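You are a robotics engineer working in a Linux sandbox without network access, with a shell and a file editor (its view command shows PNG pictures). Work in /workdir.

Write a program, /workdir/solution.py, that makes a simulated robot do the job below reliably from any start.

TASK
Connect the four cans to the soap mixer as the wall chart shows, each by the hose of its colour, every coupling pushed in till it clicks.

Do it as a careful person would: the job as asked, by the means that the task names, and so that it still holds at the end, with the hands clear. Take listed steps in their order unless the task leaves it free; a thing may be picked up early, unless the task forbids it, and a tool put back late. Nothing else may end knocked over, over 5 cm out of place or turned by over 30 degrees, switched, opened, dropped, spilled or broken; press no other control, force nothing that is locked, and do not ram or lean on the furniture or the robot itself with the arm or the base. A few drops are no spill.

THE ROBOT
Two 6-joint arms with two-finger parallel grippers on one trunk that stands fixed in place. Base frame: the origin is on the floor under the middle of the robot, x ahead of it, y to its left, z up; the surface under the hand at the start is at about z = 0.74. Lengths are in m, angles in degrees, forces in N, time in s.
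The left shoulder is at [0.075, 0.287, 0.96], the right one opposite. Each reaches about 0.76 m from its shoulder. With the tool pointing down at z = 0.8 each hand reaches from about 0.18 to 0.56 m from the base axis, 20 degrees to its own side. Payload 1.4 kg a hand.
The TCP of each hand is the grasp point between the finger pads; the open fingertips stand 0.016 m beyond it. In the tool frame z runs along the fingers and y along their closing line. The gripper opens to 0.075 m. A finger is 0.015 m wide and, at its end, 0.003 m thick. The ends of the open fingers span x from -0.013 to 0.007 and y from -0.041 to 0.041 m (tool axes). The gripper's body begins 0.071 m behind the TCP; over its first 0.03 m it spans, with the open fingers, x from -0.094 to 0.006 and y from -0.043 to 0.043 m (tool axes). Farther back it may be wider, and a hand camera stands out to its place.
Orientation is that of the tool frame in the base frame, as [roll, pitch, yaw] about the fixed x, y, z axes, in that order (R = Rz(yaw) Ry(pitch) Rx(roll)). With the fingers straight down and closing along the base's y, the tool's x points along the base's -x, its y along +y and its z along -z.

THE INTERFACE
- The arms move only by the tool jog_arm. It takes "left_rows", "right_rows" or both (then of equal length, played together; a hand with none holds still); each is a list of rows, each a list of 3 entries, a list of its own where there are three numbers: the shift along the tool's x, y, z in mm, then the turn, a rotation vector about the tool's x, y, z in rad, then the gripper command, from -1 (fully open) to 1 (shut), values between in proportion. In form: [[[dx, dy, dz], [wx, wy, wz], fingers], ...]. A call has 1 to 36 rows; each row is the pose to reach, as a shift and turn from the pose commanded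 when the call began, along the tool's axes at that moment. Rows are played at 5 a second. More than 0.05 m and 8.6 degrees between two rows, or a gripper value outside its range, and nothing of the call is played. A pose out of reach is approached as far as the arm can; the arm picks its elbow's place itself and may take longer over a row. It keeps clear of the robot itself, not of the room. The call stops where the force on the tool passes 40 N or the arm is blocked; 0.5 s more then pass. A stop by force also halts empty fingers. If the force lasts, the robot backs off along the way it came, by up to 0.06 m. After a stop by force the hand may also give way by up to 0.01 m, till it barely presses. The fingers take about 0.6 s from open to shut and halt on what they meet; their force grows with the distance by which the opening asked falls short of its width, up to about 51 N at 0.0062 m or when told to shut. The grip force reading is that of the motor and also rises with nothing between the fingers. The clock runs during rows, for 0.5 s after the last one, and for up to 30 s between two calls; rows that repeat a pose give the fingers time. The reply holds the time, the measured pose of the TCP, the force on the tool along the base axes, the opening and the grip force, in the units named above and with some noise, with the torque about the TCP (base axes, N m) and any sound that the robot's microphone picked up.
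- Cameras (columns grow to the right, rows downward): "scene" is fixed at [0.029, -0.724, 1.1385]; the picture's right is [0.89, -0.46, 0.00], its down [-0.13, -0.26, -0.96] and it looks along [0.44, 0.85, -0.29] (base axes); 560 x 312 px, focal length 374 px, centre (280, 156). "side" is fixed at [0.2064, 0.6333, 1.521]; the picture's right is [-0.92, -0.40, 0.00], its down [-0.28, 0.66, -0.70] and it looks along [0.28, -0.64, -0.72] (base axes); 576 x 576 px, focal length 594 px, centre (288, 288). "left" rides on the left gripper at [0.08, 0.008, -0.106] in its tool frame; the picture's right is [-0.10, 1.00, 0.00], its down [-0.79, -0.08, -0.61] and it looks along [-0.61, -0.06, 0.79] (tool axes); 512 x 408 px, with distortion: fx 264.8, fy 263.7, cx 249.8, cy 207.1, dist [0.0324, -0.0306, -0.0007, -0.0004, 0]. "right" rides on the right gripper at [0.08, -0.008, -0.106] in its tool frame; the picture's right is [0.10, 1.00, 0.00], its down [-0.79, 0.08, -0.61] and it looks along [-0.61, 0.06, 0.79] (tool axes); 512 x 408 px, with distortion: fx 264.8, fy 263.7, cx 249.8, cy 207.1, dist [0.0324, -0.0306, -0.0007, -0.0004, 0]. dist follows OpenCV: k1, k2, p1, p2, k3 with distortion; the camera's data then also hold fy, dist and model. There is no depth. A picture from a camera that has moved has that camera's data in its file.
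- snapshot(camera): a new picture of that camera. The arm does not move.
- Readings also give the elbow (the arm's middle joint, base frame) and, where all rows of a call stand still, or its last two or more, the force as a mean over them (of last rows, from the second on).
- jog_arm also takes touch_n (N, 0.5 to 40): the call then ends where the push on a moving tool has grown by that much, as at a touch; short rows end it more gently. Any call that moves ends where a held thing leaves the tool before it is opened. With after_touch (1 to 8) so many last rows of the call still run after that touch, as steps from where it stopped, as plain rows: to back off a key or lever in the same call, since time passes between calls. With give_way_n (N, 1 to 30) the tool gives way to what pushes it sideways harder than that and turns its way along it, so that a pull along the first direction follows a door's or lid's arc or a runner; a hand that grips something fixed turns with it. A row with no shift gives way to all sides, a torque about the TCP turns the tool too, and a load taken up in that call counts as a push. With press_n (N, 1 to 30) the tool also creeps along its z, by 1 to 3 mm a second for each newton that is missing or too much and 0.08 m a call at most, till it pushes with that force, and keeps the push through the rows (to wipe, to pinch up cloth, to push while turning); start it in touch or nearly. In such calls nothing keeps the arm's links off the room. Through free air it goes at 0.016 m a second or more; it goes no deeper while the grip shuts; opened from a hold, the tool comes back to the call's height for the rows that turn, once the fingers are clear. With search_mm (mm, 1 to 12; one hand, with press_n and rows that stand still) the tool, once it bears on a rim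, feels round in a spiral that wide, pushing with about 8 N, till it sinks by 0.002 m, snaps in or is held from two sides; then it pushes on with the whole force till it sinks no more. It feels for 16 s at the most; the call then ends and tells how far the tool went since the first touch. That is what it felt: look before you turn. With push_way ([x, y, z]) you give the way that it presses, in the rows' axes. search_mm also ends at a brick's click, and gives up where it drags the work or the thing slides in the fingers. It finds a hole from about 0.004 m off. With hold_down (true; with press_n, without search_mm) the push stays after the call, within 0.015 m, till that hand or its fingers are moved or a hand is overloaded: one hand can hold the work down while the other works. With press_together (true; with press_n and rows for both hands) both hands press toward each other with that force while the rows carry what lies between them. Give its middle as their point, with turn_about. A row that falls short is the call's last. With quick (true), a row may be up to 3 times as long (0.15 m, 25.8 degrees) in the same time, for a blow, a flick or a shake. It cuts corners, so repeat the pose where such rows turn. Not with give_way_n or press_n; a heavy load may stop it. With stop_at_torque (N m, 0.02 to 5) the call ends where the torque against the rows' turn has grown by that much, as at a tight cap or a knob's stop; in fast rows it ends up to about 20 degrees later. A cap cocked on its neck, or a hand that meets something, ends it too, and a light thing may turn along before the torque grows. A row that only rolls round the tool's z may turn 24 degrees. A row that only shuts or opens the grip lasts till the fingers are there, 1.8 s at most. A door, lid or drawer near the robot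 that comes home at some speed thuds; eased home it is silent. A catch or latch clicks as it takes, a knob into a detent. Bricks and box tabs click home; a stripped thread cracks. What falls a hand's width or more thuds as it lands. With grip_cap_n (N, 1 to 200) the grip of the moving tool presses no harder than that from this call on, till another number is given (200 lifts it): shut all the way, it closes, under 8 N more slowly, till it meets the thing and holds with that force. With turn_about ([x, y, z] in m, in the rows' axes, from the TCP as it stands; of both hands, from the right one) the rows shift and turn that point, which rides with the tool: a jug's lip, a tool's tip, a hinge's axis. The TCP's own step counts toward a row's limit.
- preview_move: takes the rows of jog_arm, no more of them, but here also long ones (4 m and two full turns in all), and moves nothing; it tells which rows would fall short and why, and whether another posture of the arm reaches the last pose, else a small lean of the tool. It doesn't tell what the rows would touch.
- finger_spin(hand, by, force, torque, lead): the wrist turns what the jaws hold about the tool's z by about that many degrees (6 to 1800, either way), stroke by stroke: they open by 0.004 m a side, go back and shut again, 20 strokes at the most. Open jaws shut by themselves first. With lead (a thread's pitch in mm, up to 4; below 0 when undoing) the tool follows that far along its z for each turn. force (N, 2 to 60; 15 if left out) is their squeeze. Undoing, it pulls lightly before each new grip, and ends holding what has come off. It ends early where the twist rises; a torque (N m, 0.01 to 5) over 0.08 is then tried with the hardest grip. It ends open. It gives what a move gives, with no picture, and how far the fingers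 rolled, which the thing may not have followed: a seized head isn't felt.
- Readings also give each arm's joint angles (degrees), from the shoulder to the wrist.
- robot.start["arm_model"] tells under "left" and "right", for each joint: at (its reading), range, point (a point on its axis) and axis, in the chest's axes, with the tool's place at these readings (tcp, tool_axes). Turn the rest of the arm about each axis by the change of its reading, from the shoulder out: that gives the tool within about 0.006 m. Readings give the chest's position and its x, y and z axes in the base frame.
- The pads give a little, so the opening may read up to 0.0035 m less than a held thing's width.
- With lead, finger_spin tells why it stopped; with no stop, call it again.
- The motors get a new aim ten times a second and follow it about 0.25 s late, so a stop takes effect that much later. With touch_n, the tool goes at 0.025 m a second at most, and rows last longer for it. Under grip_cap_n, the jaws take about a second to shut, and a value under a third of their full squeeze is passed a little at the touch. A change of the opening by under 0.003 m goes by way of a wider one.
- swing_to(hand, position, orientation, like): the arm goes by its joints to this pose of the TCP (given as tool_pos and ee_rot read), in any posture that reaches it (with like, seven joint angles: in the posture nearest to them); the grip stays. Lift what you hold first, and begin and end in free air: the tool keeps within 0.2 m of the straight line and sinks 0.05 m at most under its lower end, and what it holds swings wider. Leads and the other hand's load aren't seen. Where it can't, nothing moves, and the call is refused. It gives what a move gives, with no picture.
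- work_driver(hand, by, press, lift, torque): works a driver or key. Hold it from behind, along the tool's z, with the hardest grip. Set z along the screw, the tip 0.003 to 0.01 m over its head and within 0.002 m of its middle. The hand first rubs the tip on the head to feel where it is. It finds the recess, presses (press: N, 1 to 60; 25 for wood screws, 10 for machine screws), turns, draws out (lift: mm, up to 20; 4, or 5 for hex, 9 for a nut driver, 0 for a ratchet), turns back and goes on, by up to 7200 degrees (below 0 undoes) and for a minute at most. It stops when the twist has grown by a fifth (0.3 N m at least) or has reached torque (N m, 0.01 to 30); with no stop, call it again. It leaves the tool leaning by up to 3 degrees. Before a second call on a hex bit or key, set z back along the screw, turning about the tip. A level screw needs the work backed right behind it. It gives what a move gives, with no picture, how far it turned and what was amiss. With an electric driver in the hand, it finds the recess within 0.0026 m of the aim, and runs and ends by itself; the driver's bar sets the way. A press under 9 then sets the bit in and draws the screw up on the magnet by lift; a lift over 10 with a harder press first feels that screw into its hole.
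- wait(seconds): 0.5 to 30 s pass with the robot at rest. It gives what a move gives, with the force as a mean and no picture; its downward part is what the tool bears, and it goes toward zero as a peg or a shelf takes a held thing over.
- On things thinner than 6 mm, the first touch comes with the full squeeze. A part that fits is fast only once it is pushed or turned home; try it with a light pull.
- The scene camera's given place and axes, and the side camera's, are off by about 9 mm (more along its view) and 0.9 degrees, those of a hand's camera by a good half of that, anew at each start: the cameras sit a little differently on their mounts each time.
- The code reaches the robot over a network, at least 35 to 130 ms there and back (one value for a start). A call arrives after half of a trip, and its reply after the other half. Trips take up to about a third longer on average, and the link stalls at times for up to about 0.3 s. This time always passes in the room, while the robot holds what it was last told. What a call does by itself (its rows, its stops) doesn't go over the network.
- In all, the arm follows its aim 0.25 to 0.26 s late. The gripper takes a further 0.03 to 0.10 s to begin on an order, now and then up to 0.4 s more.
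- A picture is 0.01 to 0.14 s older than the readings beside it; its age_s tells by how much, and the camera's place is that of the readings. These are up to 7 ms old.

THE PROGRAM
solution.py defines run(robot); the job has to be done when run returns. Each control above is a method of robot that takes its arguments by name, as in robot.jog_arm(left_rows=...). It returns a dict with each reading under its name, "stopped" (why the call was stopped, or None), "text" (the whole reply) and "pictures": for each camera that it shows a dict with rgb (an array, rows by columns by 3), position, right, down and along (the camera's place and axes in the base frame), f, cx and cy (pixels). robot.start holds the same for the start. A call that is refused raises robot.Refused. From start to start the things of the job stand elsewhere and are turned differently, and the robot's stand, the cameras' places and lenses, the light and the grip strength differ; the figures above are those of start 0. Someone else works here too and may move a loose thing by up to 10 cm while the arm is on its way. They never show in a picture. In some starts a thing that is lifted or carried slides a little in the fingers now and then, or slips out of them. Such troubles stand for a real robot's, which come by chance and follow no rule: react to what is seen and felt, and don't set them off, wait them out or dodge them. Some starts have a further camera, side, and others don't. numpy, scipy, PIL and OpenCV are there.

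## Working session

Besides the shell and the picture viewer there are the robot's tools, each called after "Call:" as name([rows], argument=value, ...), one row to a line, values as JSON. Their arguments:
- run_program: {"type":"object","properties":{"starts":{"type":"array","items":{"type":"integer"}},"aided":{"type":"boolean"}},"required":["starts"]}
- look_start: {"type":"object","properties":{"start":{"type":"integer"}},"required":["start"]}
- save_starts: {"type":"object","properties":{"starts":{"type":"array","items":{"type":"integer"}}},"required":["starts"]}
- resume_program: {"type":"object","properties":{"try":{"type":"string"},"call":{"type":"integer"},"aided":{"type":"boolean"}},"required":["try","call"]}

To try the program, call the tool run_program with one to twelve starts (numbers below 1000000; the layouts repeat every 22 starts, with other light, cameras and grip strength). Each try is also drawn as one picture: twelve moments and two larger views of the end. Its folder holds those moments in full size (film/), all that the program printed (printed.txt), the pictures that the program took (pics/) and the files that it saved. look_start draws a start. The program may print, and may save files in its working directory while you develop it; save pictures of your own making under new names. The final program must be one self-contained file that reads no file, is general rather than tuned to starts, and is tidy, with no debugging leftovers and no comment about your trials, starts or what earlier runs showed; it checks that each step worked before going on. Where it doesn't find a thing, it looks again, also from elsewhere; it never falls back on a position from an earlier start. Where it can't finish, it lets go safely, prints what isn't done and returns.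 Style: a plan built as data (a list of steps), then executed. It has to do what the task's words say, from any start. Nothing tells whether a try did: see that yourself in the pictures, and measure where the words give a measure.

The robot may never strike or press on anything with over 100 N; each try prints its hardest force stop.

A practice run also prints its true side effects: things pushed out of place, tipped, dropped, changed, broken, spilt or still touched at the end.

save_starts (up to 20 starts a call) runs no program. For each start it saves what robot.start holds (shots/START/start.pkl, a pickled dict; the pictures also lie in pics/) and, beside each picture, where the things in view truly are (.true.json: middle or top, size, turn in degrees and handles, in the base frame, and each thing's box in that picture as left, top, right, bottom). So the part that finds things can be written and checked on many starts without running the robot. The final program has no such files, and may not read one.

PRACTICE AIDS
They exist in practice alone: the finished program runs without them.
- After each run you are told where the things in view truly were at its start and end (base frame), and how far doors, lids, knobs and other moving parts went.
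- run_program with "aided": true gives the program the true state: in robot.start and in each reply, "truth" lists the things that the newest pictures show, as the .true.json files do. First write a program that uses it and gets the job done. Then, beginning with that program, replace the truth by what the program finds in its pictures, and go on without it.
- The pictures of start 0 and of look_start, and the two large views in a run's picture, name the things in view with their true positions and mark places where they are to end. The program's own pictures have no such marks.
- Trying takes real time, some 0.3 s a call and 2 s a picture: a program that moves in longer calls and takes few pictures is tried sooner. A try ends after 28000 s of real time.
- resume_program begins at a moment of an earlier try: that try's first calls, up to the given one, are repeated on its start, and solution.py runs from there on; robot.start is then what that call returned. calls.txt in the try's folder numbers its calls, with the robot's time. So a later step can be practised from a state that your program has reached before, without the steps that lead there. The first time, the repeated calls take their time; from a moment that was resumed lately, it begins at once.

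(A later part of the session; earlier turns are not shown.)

```bash
cd /workdir && wc -l src/* && cat src/00_head.py src/10_geometry.py
```

```text
   45 src/00_head.py
  190 src/10_geometry.py
  139 src/20_vision.py
  180 src/22_couplings.py
   48 src/24_chart.py
  218 src/30_arm.py
  119 src/40_room.py
   76 src/45_push.py
  415 src/50_job.py
   59 src/60_run.py
 1489 total
"""Connects the four cans to the soap mixer, each by the hose of its colour, as the wall chart shows.

Lengths are in m and angles in rad. A pose is a pair (position, axes) in the base frame.
"""
import functools
import itertools
from contextlib import suppress
from dataclasses import dataclass

import cv2
import numpy as np
from scipy.spatial.transform import Rotation

DEG = np.pi / 180
UP = np.array([0.0, 0.0, 1.0])
BENCH_Z = 0.74

# Hue and its tolerance (degrees) and least saturation of each hose.
COLOURS = {"yellow": (49, 13, 0.52), "blue": (216, 16, 0.42), "red": (358, 11, 0.42), "green": (138, 16, 0.43)}

# The rack's frame: x into the front faces, y to the left of the mixer's middle, z up from the bench.
PORT_Y = (0.315, 0.185, 0.075, 0.025, -0.025, -0.075, -0.185, -0.315)
PORT_Z = 0.055
CAN_PORTS, MIXER_PORTS = (0, 1, 6, 7), (2, 3, 4, 5)
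WALL_X = 0.21

# A coupling's outline as (place along its axis, radius), from its middle towards the nipple.
RADIUS, REAR, SHOULDER, NIPPLE_END = 0.009, -0.009, 0.0135, 0.0265
BODY = ((0.0145, 0.007), (0.013, 0.0086), (0.0105, 0.0091), (-0.009, 0.0091), (-0.0125, 0.0087), (-0.0165, 0.0062))
TAPER = ((-0.0165, 0.0062), (-0.0265, 0.004))
HOSE_END = ((-0.0265, 0.0028), (-0.04, 0.0028))
NIPPLE = ((SHOULDER, 0.0041), (0.025, 0.0041), (NIPPLE_END, 0.003))
EDGE_BLOOM = 0.25  # pixels by which a coloured outline looks too wide

FULL_OPENING = 0.075
FINGERTIP = np.array([0.007, 0.0, 0.016])
# A finger's outline as (x, z) in the tool frame and its thickness there.
FINGER = np.array([(7, 16, 3), (-3, 16, 3), (-20, -3, 5), (-40, -24, 9), (-60, -37, 14), (-78, -42, 16),
                   (-94, -46, 18), (7, -12, 7), (7, -50, 23), (7, -66, 23)]) / 1000


class Failed(Exception):
    """A step did not work."""


# ---------------------------------------------------------------- geometry

def unit(v):
    return np.asarray(v, float) / np.linalg.norm(v)


def rot(vector):
    return cv2.Rodrigues(np.asarray(vector, float))[0]


def rotvec(matrix):
    return Rotation.from_matrix(matrix).as_rotvec()


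def cross(a, b):
    return np.array([a[1] * b[2] - a[2] * b[1], a[2] * b[0] - a[0] * b[2], a[0] * b[1] - a[1] * b[0]])


def wrap(angle):
    return (angle + np.pi) % (2 * np.pi) - np.pi


def level(heading):
    return np.array([np.cos(heading), np.sin(heading), 0.0])


def heading_of(way):
    return np.arctan2(way[1], way[0])


def turn_between(a, b, axis):
    return np.arctan2(cross(a, b) @ axis, a @ b - (a @ axis) * (b @ axis))


def solve(misses, start, rounds=5, outlier=3.0):
    """The likeliest unknowns, where they and their misses are given in standard deviations (Gauss-Newton)."""
    values = np.array(start, float)
    steps = 1e-3 * np.eye(len(values))
    for number in range(rounds):
        now = misses(values)
        slopes = np.column_stack([misses(values + step) - now for step in steps]) / 1e-3
        weighted = slopes.T / (1 + (now / outlier) ** 2 * (number >= rounds - 3))
        values -= np.linalg.solve(weighted @ slopes + np.eye(len(values)), weighted @ now + values)
    return values


FINGERS_DOWN = np.diag([-1.0, 1.0, -1.0])


def tool_axes(heading, tilt, roll=0.0):
    """Fingers raised from straight down by tilt towards heading, then rolled about that heading."""
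    return rot([0, 0, heading]) @ rot([roll, 0, 0]) @ rot([0, -tilt, 0]) @ FINGERS_DOWN


class Kinematics:
    """Forward and inverse kinematics of one arm, from the model that the robot gives."""
    JOINTS = [0, 1, 3, 4, 5, 6]

    def __init__(self, start, side):
        model = start["arm_model"][side]
        origin, chest = np.array(start["chest position"]), np.array(start["chest axes"])
        self.at = np.radians(model["at"])[self.JOINTS]
        self.limits = np.radians(model["range"])[self.JOINTS]
        self.point = origin + np.array(model["point"])[self.JOINTS] @ chest
        self.axis = np.array([unit(a) for a in np.array(model["axis"])[self.JOINTS] @ chest])
        self.tcp = origin + np.array(model["tcp"]) @ chest
        self.axes = Rotation.from_matrix((np.array(model["tool_axes"]) @ chest).T).as_matrix()
        self.wrist = self.point[5] + self.axis[5] * ((self.point[4] - self.point[5]) @ self.axis[5])
        self.wrist_in_tool = self.axes.T @ (self.wrist - self.tcp)
        self.base_shift = np.zeros(3)

    def chain(self, joints):
        """The tool's position and axes, and a point and the axis of each joint."""
        turn, shift, points, axes = np.eye(3), self.base_shift, [], []
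        for point, axis, change in zip(self.point, self.axis, joints - self.at):
            points.append(turn @ point + shift)
            axes.append(turn @ axis)
            step = rot(axis * change)
            turn, shift = turn @ step, turn @ (point - step @ point) + shift
        return turn @ self.tcp + shift, turn @ self.axes, points, axes

    def forward(self, joints):
        return self.chain(joints)[:2]

    def inverse(self, pose):
        """The joint angles with the elbow up, or None where the pose is too far away."""
        point, axis = self.point, self.axis
        wrist = pose[0] + pose[1] @ self.wrist_in_tool - self.base_shift
        swivel = turn_between(cross(axis[1], UP), wrist - point[0], axis[0])
        back = rot(-axis[0] * swivel)
        wrist, rest = point[0] + back @ (wrist - point[0]), back @ pose[1] @ self.axes.T
        pitch = turn_between(axis[5], rest @ axis[5], axis[1])
        pitched = rot(axis[1] * pitch)
        yaw = turn_between(axis[5], pitched.T @ rest @ axis[5], axis[4])
        roll = turn_between(axis[4], rot(-axis[4] * yaw) @ pitched.T @ rest @ axis[4], axis[5])
        goal = wrist - pitched @ (self.wrist - point[3]) - point[1]
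        upper, fore = point[2] - point[1], point[3] - point[2]
        cosine = (goal @ goal - upper @ upper - fore @ fore) / (2 * np.sqrt((upper @ upper) * (fore @ fore)))
        if abs(cosine) > 0.998:
            return None
        elbow = np.arccos(cosine) - turn_between(upper, fore, axis[1])
        shoulder = turn_between(upper + rot(axis[1] * elbow) @ fore, goal, axis[1])
        middle = self.limits.mean(1)
        return middle + wrap(self.at + [swivel, shoulder, elbow, pitch - shoulder - elbow, yaw, roll] - middle)

    def margin(self, joints):
        """How far the joints are from their limits, and the elbow from being nearly stretched."""
        bend = turn_between(self.point[2] - self.point[1], self.point[3] - self.point[2], self.axis[1])
        return min(*(joints - self.limits[:, 0]), *(self.limits[:, 1] - joints), bend + joints[2] - self.at[2] - 18 * DEG)


class Rack:
    """The tray with the cans and the mixer, standing at (x, y, z, heading)."""

    def __init__(self, place):
        self.origin, self.heading = np.array(place[:3]), place[3]
        self.axes = rot([0, 0, self.heading])
        self.inward = self.axes[:, 0]

    def point(self, x, y, z):
        return self.origin + np.stack(np.broadcast_arrays(x, y, z), -1) @ self.axes.T

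    def local(self, points):
        return (points - self.origin) @ self.axes

    def port(self, index):
        return self.point(0.0, PORT_Y[index], PORT_Z)

    def seat(self, index):
        """A coupling that is home in that port."""
        return Coupling(self.port(index) - SHOULDER * self.inward, self.inward)


@dataclass
class Coupling:
    """A coupling's middle and the way in which its nipple points."""
    centre: np.ndarray
    axis: np.ndarray

    def along(self, distance):
        return self.centre + distance * self.axis

    def moved(self, shift):
        return Coupling(self.centre + shift, self.axis)

    def turned(self, pitch, heading=0.0, up=UP):
        return Coupling(self.centre, self.frame(up) @ rot([0, -pitch, heading])[:, 0])

    def frame(self, up=UP):
        side = unit(cross(up, self.axis))
        return np.column_stack([self.axis, side, cross(self.axis, side)])

    def surface(self, outline):
        angles = np.arange(0, 360, 15) * DEG
        points = [(place, radius * np.cos(a), radius * np.sin(a)) for place, radius in outline for a in angles]
        return self.centre + np.array(points) @ self.frame().T

    def seen_from(self, pose):
        return Coupling((self.centre - pose[0]) @ pose[1], self.axis @ pose[1])

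    def carried_to(self, pose):
        return Coupling(pose[0] + pose[1] @ self.centre, pose[1] @ self.axis)


def hold_of(tilt, roll=0.0, way=1, ahead=0.007):
    """A coupling in the tool frame, as fingers at that tilt and roll take it from the bench.

    Its nipple points away from the camera (way 1) or towards it (-1); its middle lies ahead of the fingertips.
    """
    forward, down = np.array([-np.cos(tilt), 0, np.sin(tilt)]), np.array([np.sin(tilt), 0, np.cos(tilt)])
    lowest = 0.0075 if tilt > 40 * DEG or roll else 0.006
    depth = (lowest - 0.01 * abs(np.sin(roll))) / np.cos(roll) + min(0.01 * np.sin(tilt), 0)
    return Coupling(FINGERTIP - depth * down + ahead * forward, way * forward)


def pose_for(held, goal, roll=0.0):
    """The tool's pose that brings a held coupling to goal, with the hand rolled about it from upright."""
    axes = goal.frame() @ rot([roll, 0, 0]) @ held.frame(-UP).T
    return goal.centre - axes @ held.centre, axes


def pose_with_tip(held, axes, tip):
    """The tool's pose with these axes that brings the end of a held coupling's nipple to tip."""
    return tip - axes @ held.along(NIPPLE_END), axes


def shifted(pose, shift):
    return pose[0] + shift, pose[1]
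```

```bash
cd /workdir && cat src/50_job.py
```

```text
# ---------------------------------------------------------------- the job

GRASP_OPENING = 0.03
HOVER = 0.06
ATTEMPTS = 8
# Views of the rack for the left arm (mirrored for the right): target (x, y, z), distance, heading, tilt.
SURVEY = (((WALL_X, 0.0, 0.24), 0.5, -15, 55), ((0.0, 0.15, PORT_Z), 0.44, -10, 32), ((0.0, 0.25, PORT_Z), 0.38, 0, 12),
          ((0.0, 0.19, PORT_Z), 0.3, -25, 48), ((0.0, 0.2, PORT_Z), 0.3, 25, 48), ((0.0, 0.03, PORT_Z), 0.26, 0, 52))


@dataclass
class Grasp:
    """A way to take a coupling from the bench."""
    arm: Arm
    held: Coupling
    roll: float = 0.0

    def pose(self, coupling, height=0.0):
        lying = Coupling(coupling.centre, level(heading_of(coupling.axis)))
        up = lying.frame() @ [0, -np.sin(self.roll), np.cos(self.roll)]
        return pose_for(self.held, lying.moved(height * up), self.roll)


class Job:
    """The steps of the job and what they have found out."""

    def __init__(self, robot):
        readings = dict(robot.start)
        self.robot = robot
        self.arms = [Arm(robot, readings, side) for side in ("left", "right")]
        self.first_views = [View(picture) for picture in robot.start["pictures"].values()]
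        place, self.can_colours = guess_rack(self.first_views)
        self.room = Room(self.arms, Rack(place))
        self.rack_views, self.chart, self.order = [], None, list(COLOURS)
        self.bench_views, self.used_spots = [], {port: [] for port in range(len(PORT_Y))}

    @property
    def rack(self):
        return self.room.rack

    def nearest_arms(self, point):
        """Both arms, the one that is better placed for that point first."""
        return sorted(self.arms, key=lambda arm: np.linalg.norm(point - arm.kinematics.point[0])
                      + 0.12 * (arm in self.room.parked))

    def ports_with(self, colour):
        return [port for port, plugged in self.room.plugged.items() if plugged == colour]

    # ---- finding the rack

    def find_rack(self):
        """Measures the rack's place and the arms' errors from views of the ports."""
        for arm in self.arms:
            self.room.park(arm)
        rough, self.can_colours = guess_rack(self.first_views + [arm.look() for arm in self.arms])
        self.room.rack, sightings = Rack(rough), []
        note("rough", rough, self.can_colours)  # dev
        for arm in self.nearest_arms(self.rack.origin):
            views, mounted = [], False
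            for (x, y, z), distance, heading, tilt in SURVEY:
                view = self.room.look_at([arm], self.rack.point(x, y * arm.sign, z), distance,
                                         self.rack.heading + heading * arm.sign * DEG, tilt * DEG, gap=0.045)
                if view:
                    views.append(view)
                    mounted = mounted or len(views) > 1 and arm.calibrate_mount(views)
                    sightings += self.sight_ports(arm, view, np.array(rough), sightings)
            note("mounted", mounted, arm.offsets / DEG, self.rack.origin, self.rack.heading / DEG)  # dev
            self.rack_views += views
        if len({port for _, _, ports in sightings for port in ports}) < len(PORT_Y) - 1:
            raise Failed("the ports of the cans and the mixer were not found")

    def sight_ports(self, arm, view, rough, sightings):
        """Finds the ports in a view, first the cans' and then all, and calibrates anew with them."""
        ports = {}
        for indices, reach in ((CAN_PORTS, 0.08), (range(len(PORT_Y)), 0.02)):
            arm.place_camera(view, arm.offsets)
            if ports or reach > 0.02 or any(other is arm for other, _, _ in sightings):
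                found = {k: find_port(view, self.rack, k, reach, self.can_colours.get(k)) for k in indices}
                ports.update({k: pixel for k, pixel in found.items() if pixel is not None})
            if ports:
                self.room.rack = calibrate(self.arms, rough, sightings + [(arm, view, ports)])
        note("ports", sorted(ports))  # dev
        return [(arm, view, ports)] if ports else []

    def read_chart(self):
        self.chart = chart_ports(self.rack_views, self.rack)
        for arm, turn in itertools.product(self.arms, (0, 20 * DEG)):
            if not self.chart:
                for target, distance in (((WALL_X, -0.05, 0.25), 0.42), ((0.0, 0.0, 0.085), 0.28)):
                    view = self.room.look_at([arm], self.rack.point(*target), distance,
                                             self.rack.heading - arm.sign * turn, 50 * DEG)
                    self.rack_views += [view] if view else []
                self.chart = chart_ports(self.rack_views, self.rack)
        if not self.chart:
            raise Failed("the wall chart could not be read")

    # ---- finding couplings

    def view_bench(self, target, distance, heading, tilt, arms=None):
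        view = self.room.look_at(arms or self.nearest_arms(target), target, distance, heading, tilt)
        self.bench_views += [view] if view else []
        return view

    def loose_couplings(self, view, colour):
        """The couplings of that colour in a view that are not plugged in."""
        seats = [self.rack.seat(port).centre for port in self.ports_with(colour)]

        def possible(point):
            x, y, _ = self.rack.local(point)
            return -0.4 < x < 0.0 and abs(y) < 0.55 and all(
                np.linalg.norm(view.pixel(point) - view.pixel(seat)) > 0.015 * view.scale(seat) for seat in seats)

        return find_couplings(view, colour, possible) if view else []

    def order_hoses(self):
        """Puts the hoses nearest the rack first, since plugged ones would bar the way to them."""
        views = [self.view_bench(self.rack.point(-0.15, y, 0), 0.38, self.rack.heading, 0.0) for y in (-0.22, 0.22)]
        depths = {colour: [-self.rack.local(found.centre)[0] for view in views for found in self.loose_couplings(view, colour)]
                  for colour in COLOURS}
        note("depths", {c: np.round(d, 2) for c, d in depths.items()})  # dev
        self.order = sorted(COLOURS, key=lambda colour: np.mean(depths[colour] or [0.2]))

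    def sightings_of(self, colour, side):
        """Looks over the bench from ever more places, and yields what looks like the hose's end on that side."""
        plugged = self.ports_with(colour)
        expected = PORT_Y[plugged[0]] + 0.35 * side if plugged else 0.25 * side
        places = sorted((-0.3, -0.1, 0.1, 0.3), key=lambda y: abs(y - expected))
        looks = [(-0.15, np.clip(expected, -0.25, 0.25), 0.38, 0, 0)]
        looks += [(x, y, 0.28, turn, tilt) for turn, tilt in ((0, 0), (45, 25)) for y in places for x in (-0.09, -0.23)]
        for x, y, distance, turn, tilt in looks:
            heading = self.rack.heading - np.sign(y) * turn * DEG
            view = self.view_bench(self.rack.point(x, y, 0), distance, heading, tilt * DEG)
            found = self.loose_couplings(view, colour)[:2]
            if not plugged:
                outward = side * self.rack.axes[:, 1]
                found = [c for c in found if len(found) > 1 or c.axis @ outward > -0.3]
                found = sorted(found, key=lambda c: -c.along(0.1) @ outward)[:1]
            yield from found

    def locate(self, colour, port, side, hint):
        """The loose coupling for that port, measured from close by."""
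        for guess in itertools.chain([hint] if hint else [], self.sightings_of(colour, side)):
            grasp = self.plug_grasp(guess, port) or self.any_grasp(guess)
            arms = sorted(self.nearest_arms(guess.centre), key=lambda arm: not grasp or arm is not grasp.arm)
            heading = heading_of(-grasp.pose(guess)[1][:, 0]) if grasp else self.rack.heading
            view = self.view_bench(guess.centre, 0.21, heading, 5 * DEG, arms)
            for found in sorted(self.loose_couplings(view, colour), key=lambda c: np.linalg.norm(c.centre - guess.centre)):
                coupling, quality = fit_coupling(view, colour, found, (0.006, 0.006, 0.006, 0.2, 0.15), 0.004)
                check("located", coupling, colour, "q %.2f" % quality)  # dev
                if quality > 0.4 and np.linalg.norm(coupling.centre - guess.centre) < 0.15:
                    lying = abs(coupling.axis[2]) < 0.125
                    return Coupling(coupling.centre, level(heading_of(coupling.axis))) if lying else coupling
        raise Failed(f"no loose {colour} coupling was found")

    def clutter(self, colour, coupling, along, across):
        """The share of a patch round a coupling that other hoses cover, by the newest view of it."""
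        x, y = np.meshgrid(np.arange(*along, 0.003), np.arange(-across, across, 0.003))
        points = coupling.centre + np.dstack([x, y]) @ coupling.frame()[:, :2].T
        for view in self.bench_views[:-5:-1]:
            if view.shows(points).all():
                return view.sample(view.other_hoses(colour), points).mean()
        return 0.1

    # ---- choosing how to take it

    def before_port(self, port, gap, aside=0.0, above=0.0):
        return self.rack.point(-gap, PORT_Y[port] + aside, PORT_Z + above)

    def plug_axes(self, arm, held, port, most_slant=4, most_roll=None):
        """The tool's axes at which an arm can plug in what it holds, or None. A port bears a little slant."""
        most_roll = self.roll_limit(port) if most_roll is None else most_roll
        rolls = sorted(range(-most_roll, most_roll + 1, 15), key=abs)
        for roll, slant in itertools.product(rolls, (2, 4, 0, 6, -2, 8, -4)):
            axes = pose_for(held.turned(-slant * DEG, up=-UP), self.rack.seat(port), roll * DEG)[1]
            poses = (pose_with_tip(held, axes, self.before_port(port, gap)) for gap in (SHOULDER - NIPPLE_END, 0.06))
            if abs(slant - 2) <= most_slant - 2 and all(self.room.reach(arm, pose, 2 * RADIUS, 0.005) is not None for pose in poses):
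                return axes
        return None

    @functools.cache
    def roll_limit(self, port):
        """How far (degrees) a hand may be rolled at that port: a little, unless neither arm reaches it so."""
        return next((roll + 15 for roll in range(0, 76, 15) for arm in self.arms
                     if self.plug_axes(arm, hold_of(47 * DEG, ahead=0.0105), port, most_roll=roll) is not None), 90)

    def can_take(self, grasp, coupling, margin=5 * DEG):
        return all(self.room.reach(grasp.arm, grasp.pose(coupling, height), GRASP_OPENING, 0.004, margin) is not None
                   for height in (0.0, HOVER))

    def plug_grasp(self, coupling, port):
        """A grasp with which a coupling can go straight into that port, or None."""
        holds = ((45 * DEG, 0.007), (47 * DEG, 0.0105))
        for (tilt, ahead), roll, arm in itertools.product(holds, np.radians([0, 8, -8]), self.nearest_arms(self.rack.port(port))):
            grasp = Grasp(arm, hold_of(tilt, roll, ahead=ahead), roll)
            if self.can_take(grasp, coupling):
                if self.plug_axes(arm, coupling.seen_from(grasp.pose(coupling)), port) is not None:
                    return grasp
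        return None

    def any_grasp(self, coupling):
        """A grasp with which a coupling can be laid elsewhere, or None."""
        ways = itertools.product(np.arange(-15, 46, 15) * DEG, np.arange(-32, 33, 8) * DEG, (1, -1))
        ways = sorted(ways, key=lambda way: abs(way[0]) + 3 * abs(way[1]) - 0.1 * way[2])
        grasps = (Grasp(arm, hold_of(*way), way[1]) for way in ways for arm in self.nearest_arms(coupling.centre))
        return next((grasp for grasp in grasps if self.can_take(grasp, coupling)), None)

    def spot_cost(self, spot, coupling, colour, port):
        """How awkward it is to lay a coupling at a spot: far, against its hose, among others, or tried before."""
        way = spot.centre - coupling.centre
        return (4 * np.linalg.norm(way) - 2 * way @ coupling.axis
                + 0.4 * abs(turn_between(spot.axis, coupling.axis, UP))
                + 0.2 * abs(turn_between(spot.axis, self.rack.inward, UP))
                + 2 * np.linalg.norm(spot.centre - self.before_port(port, 0.1))
                + 8 * self.clutter(colour, spot, (-0.06, 0.035), 0.028)
                + sum(np.linalg.norm(spot.centre - used) < 0.05 for used in self.used_spots[port]))

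    def choose_spot(self, arm, colour, port, coupling):
        """Where and how to lay a held coupling so that it can be taken for that port, or at least is nearer to it."""
        grasps = [Grasp(other, hold_of(46 * DEG)) for other in self.arms
                  if self.plug_axes(other, hold_of(47 * DEG, ahead=0.0105), port) is not None]
        places = itertools.product(np.arange(-0.24, -0.09, 0.02), np.arange(-0.34, 0.35, 0.02), range(-90, 91, 30))
        spots = [Coupling(self.rack.point(x, y, RADIUS), level(self.rack.heading + turn * DEG)) for x, y, turn in places]
        anchors = [self.before_port(other, 0.08) for other in self.ports_with(colour)]
        spots = [spot for spot in spots if np.linalg.norm(spot.centre - coupling.centre) < 0.2
                 and all(np.linalg.norm(spot.along(-0.06) - anchor) < 0.37 for anchor in anchors)]
        fallback = None
        for spot in sorted(spots, key=lambda spot: self.spot_cost(spot, coupling, colour, port)):
            if self.can_take(Grasp(arm, arm.held), spot):
                sprung = Coupling(spot.centre, unit(spot.axis + 0.4 * coupling.axis))
                if any(all(self.can_take(grasp, lying, 10 * DEG) for lying in (spot, sprung)) for grasp in grasps):
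                    return spot
                fallback = fallback or spot
        if not fallback:
            raise Failed(f"there is no place to lay the {colour} coupling")
        return fallback

    # ---- handling it

    def hover(self, grasp, coupling):
        grasp.arm.opening = GRASP_OPENING
        self.room.go(grasp.arm, grasp.arm.joints_for(grasp.pose(coupling, HOVER)))

    def close_on(self, grasp, coupling):
        """Lowers the fingers round a coupling and shuts them."""
        arm = grasp.arm
        arm.settle(grasp.pose(coupling, 0.018), 0.0015)
        arm.lower(grasp.pose(coupling))
        arm.grip(0.0)
        held = coupling.seen_from(arm.pose())
        arm.held = Coupling(held.centre * [1, 0, 1], unit(held.axis * [1, 0, 1]))
        note("gripped", arm.read("gripper_width"), "off plan", (held.centre - grasp.held.centre) @ grasp.held.frame(-UP) * 1000)  # dev

    def pick(self, grasp, coupling, colour):
        """Takes a coupling up, looking at it again on the way down."""
        arm, seen = grasp.arm, False
        note("GRASP", colour, arm.side, "tilt %.0f way %d roll %.0f" % (np.arcsin(grasp.held.axis[2] * -np.sign(grasp.held.axis[0])) / DEG, -np.sign(grasp.held.axis[0]), grasp.roll / DEG), self.rack.local(coupling.centre), "%.0f" % (wrap(heading_of(coupling.axis) - self.rack.heading) / DEG))  # dev
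        self.hover(grasp, coupling)
        for height, reach in ((0.045, 0.007), (0.02, 0.004)):
            arm.settle(grasp.pose(coupling, height), 0.003)
            fitted, quality = fit_coupling(arm.look(), colour, coupling, (0.0015, 0.003, 0.002, 0.04, 0.02), reach)
            check("hover", fitted, colour, "q %.2f" % quality)  # dev
            if quality > 0.4:
                coupling, seen = fitted, True
        if not seen:
            raise Failed(f"the {colour} coupling is no longer seen at its place")
        self.close_on(grasp, coupling)
        arm.check_grip()
        arm.settle(grasp.pose(coupling, HOVER), 0.02, step=0.012)
        arm.check_grip()

    def lay(self, arm, spot):
        note("LAY", self.rack.local(spot.centre), "%.0f" % (wrap(heading_of(spot.axis) - self.rack.heading) / DEG))  # dev
        grasp = Grasp(arm, arm.held)
        self.room.travel(arm, arm.joints_for(grasp.pose(spot, HOVER)))
        arm.settle(grasp.pose(spot, 0.015), 0.004)
        arm.lower(grasp.pose(spot, 0.003))
        self.release(arm, HOVER * UP)

    def release(self, arm, way):
        arm.grip(GRASP_OPENING)
        arm.held = None
        arm.shift(way, step=0.012)

    def draw_out(self, coupling, colour):
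        """Draws a coupling that no hand can take towards the middle of the bench, by its hose."""
        for piece in follow_hose(self.bench_views[-1], colour, coupling):
            grasp = self.clutter(colour, piece, (-0.015, 0.015), 0.02) < 0.05 and self.any_grasp(piece)
            way = unit(self.rack.point(-0.17, 0.7 * self.rack.local(piece.centre)[1], RADIUS) - piece.along(0.03))
            goal = piece.moved(0.08 * way)
            if grasp and self.can_take(grasp, goal):
                note("DRAW", self.rack.local(piece.centre), self.rack.local(goal.centre))  # dev
                self.hover(grasp, piece)
                self.close_on(grasp, piece)
                for pose in (grasp.pose(piece, 0.01), grasp.pose(goal, 0.005)):
                    grasp.arm.move(pose, step=0.01)
                self.release(grasp.arm, HOVER * UP)
                return coupling.moved(0.06 * way)
        raise Failed(f"the {colour} coupling is out of reach")

    def sight_past(self, arm, axes, gap, target):
        """A view in which the held coupling, that far from the face, covers a target on the face; or None."""
        pose = pose_with_tip(arm.held, axes, target - gap * self.rack.inward)
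        centre, sight = arm.held.carried_to(pose).centre, axes @ (arm.held.centre - arm.mount[0])
        covered = centre + sight * ((target - centre) @ self.rack.inward) / (sight @ self.rack.inward)
        joints = self.room.reach(arm, shifted(pose, target - covered), 2 * RADIUS, 0.005, 2 * DEG)
        if joints is None:
            return None
        self.room.travel(arm, joints)
        arm.settle(shifted(pose, target - covered), 0.003, tries=1)
        arm.check_grip()
        return arm.look()

    def find_mouth(self, arm, axes, port, side):
        """Where the port lies for this arm in this posture."""
        for aside in (-0.04 * side, 0.04 * side):
            view = self.sight_past(arm, axes, 0.06, self.before_port(port, 0.0, aside, 0.02))
            pixel = view and find_port(view, self.rack, port, 0.015, self.can_colours.get(port))
            if pixel is not None:
                return view.on_plane(pixel, self.rack.origin, self.rack.inward)
        return self.rack.port(port)

    def measure_hold(self, arm, axes, colour, port, side):
        """Measures how the coupling sits in the fingers, against a plain part of the face."""
        for aside in (-0.026 * side, 0.026 * side):
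            view = self.sight_past(arm, axes, 0.045, self.before_port(port, 0.0, aside, -0.012))
            if view:
                check("kept", arm.held.carried_to(arm.pose()), colour)  # dev
                held = fit_held(view, colour, arm.held, arm.pose())
                if not held:
                    raise Failed(f"the {colour} coupling has turned in the fingers")
                check("in hand", held.carried_to(arm.pose()), colour, "tip change", (held.along(NIPPLE_END) - arm.held.along(NIPPLE_END)) @ arm.held.frame(-UP) * 1000)  # dev
                arm.held = held
                return

    def plug(self, arm, axes, colour, port, side):
        """Pushes the held coupling into a port till it clicks, and lets go."""
        inward, mouth = self.rack.inward, self.find_mouth(arm, axes, port, side)
        note("mouth", (mouth - self.rack.port(port)) @ self.rack.axes * 1000)  # dev
        self.measure_hold(arm, axes, colour, port, side)
        axes = self.plug_axes(arm, arm.held, port, most_slant=8)
        if axes is None:
            raise Failed(f"the {colour} coupling sits askew in the fingers")
        arm.settle(pose_with_tip(arm.held, axes, mouth - 0.035 * inward), 0.005, step=0.01)
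        arm.settle(pose_with_tip(arm.held, axes, mouth - 0.006 * inward - 0.001 * UP), 0.0015, step=0.006)
        probe = Probe(arm, self.rack)
        clicked = probe.plug(self.rack.local(mouth))
        if clicked:
            self.room.plugged[port] = colour
        if clicked or probe.place()[0] > 0.002:
            self.release(arm, 0.035 * axes @ arm.held.frame(-UP)[:, 2] - 0.02 * inward)
        if not clicked:
            raise Failed(f"the {colour} coupling did not click")

    def put_down(self):
        """Lowers what a hand still holds to the bench and lets go of it."""
        for arm in self.arms:
            if arm.held:
                x, _, z = self.rack.local(arm.pose()[0])
                with suppress(Failed):
                    if z > 0.03:
                        arm.shift(min(-0.11 - x, 0) * self.rack.inward, step=0.012)
                        arm.lower(shifted(arm.pose(), (0.025 - z) * UP))
                with suppress(Failed):
                    self.release(arm, 0.05 * UP)

    def connect(self, colour, port, side):
        """Plugs the hose's end on that side (1 left, -1 right) into a port, laying it elsewhere first if need be."""
        hint, troubles = None, []
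        for attempt in range(ATTEMPTS):
            coupling = hint = self.locate(colour, port, side, hint)
            free = len(troubles) % 3 < 2 and (attempt % 2 or self.clutter(colour, coupling, (-0.016, 0.003), 0.018) < 0.1)
            grasp = free and self.plug_grasp(coupling, port) or self.any_grasp(coupling)
            try:
                if not grasp:
                    hint = self.draw_out(coupling, colour)
                    continue
                self.pick(grasp, coupling, colour)
                axes = self.plug_axes(grasp.arm, grasp.arm.held, port, most_slant=6)
                if axes is not None and grasp.arm.read("gripper_width") < 0.018:
                    return self.plug(grasp.arm, axes, colour, port, side)
                hint, troubles = self.choose_spot(grasp.arm, colour, port, coupling), []
                self.used_spots[port].append(hint.centre)
                self.lay(grasp.arm, hint)
            except Failed as failure:
                note("TROUBLE", failure)  # dev
                troubles.append(failure)
                if grasp and grasp.arm.held:
                    hint = None
                self.put_down()
        raise Failed(troubles[-1] if troubles else "it could not be taken in a way that fits the port")

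    def is_seated(self, view, port):
        seat = self.rack.seat(port)
        if not view or not view.shows(seat.centre).all():
            return False
        fitted, quality = fit_coupling(view, self.room.plugged[port], seat, (0.004, 0.004, 0.002, 0.02, 0.02), 0.01)
        check("seat", fitted, self.room.plugged[port], port, "q %.2f" % quality, (fitted.centre - seat.centre) @ self.rack.axes * 1000)  # dev
        return quality > 0.4

    def inspect(self):
        """Looks whether the couplings are still in their ports, and forgets those that are not."""
        unseen = set(self.room.plugged)
        for (turn, tilt), port in itertools.product(((0, 5), (35, 20), (-35, 20)), sorted(unseen)):
            if port in unseen:
                target = self.rack.point(-0.02, 0.8 * PORT_Y[port], PORT_Z)
                view = self.view_bench(target, 0.3, self.rack.heading + turn * DEG, tilt * DEG)
                unseen -= {other for other in unseen if abs(PORT_Y[other] - PORT_Y[port]) < 0.2 and self.is_seated(view, other)}
        for port in unseen:
            del self.room.plugged[port]

    def clear_hands(self):
        self.put_down()
        for arm in self.arms:
            self.room.park(arm)
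```

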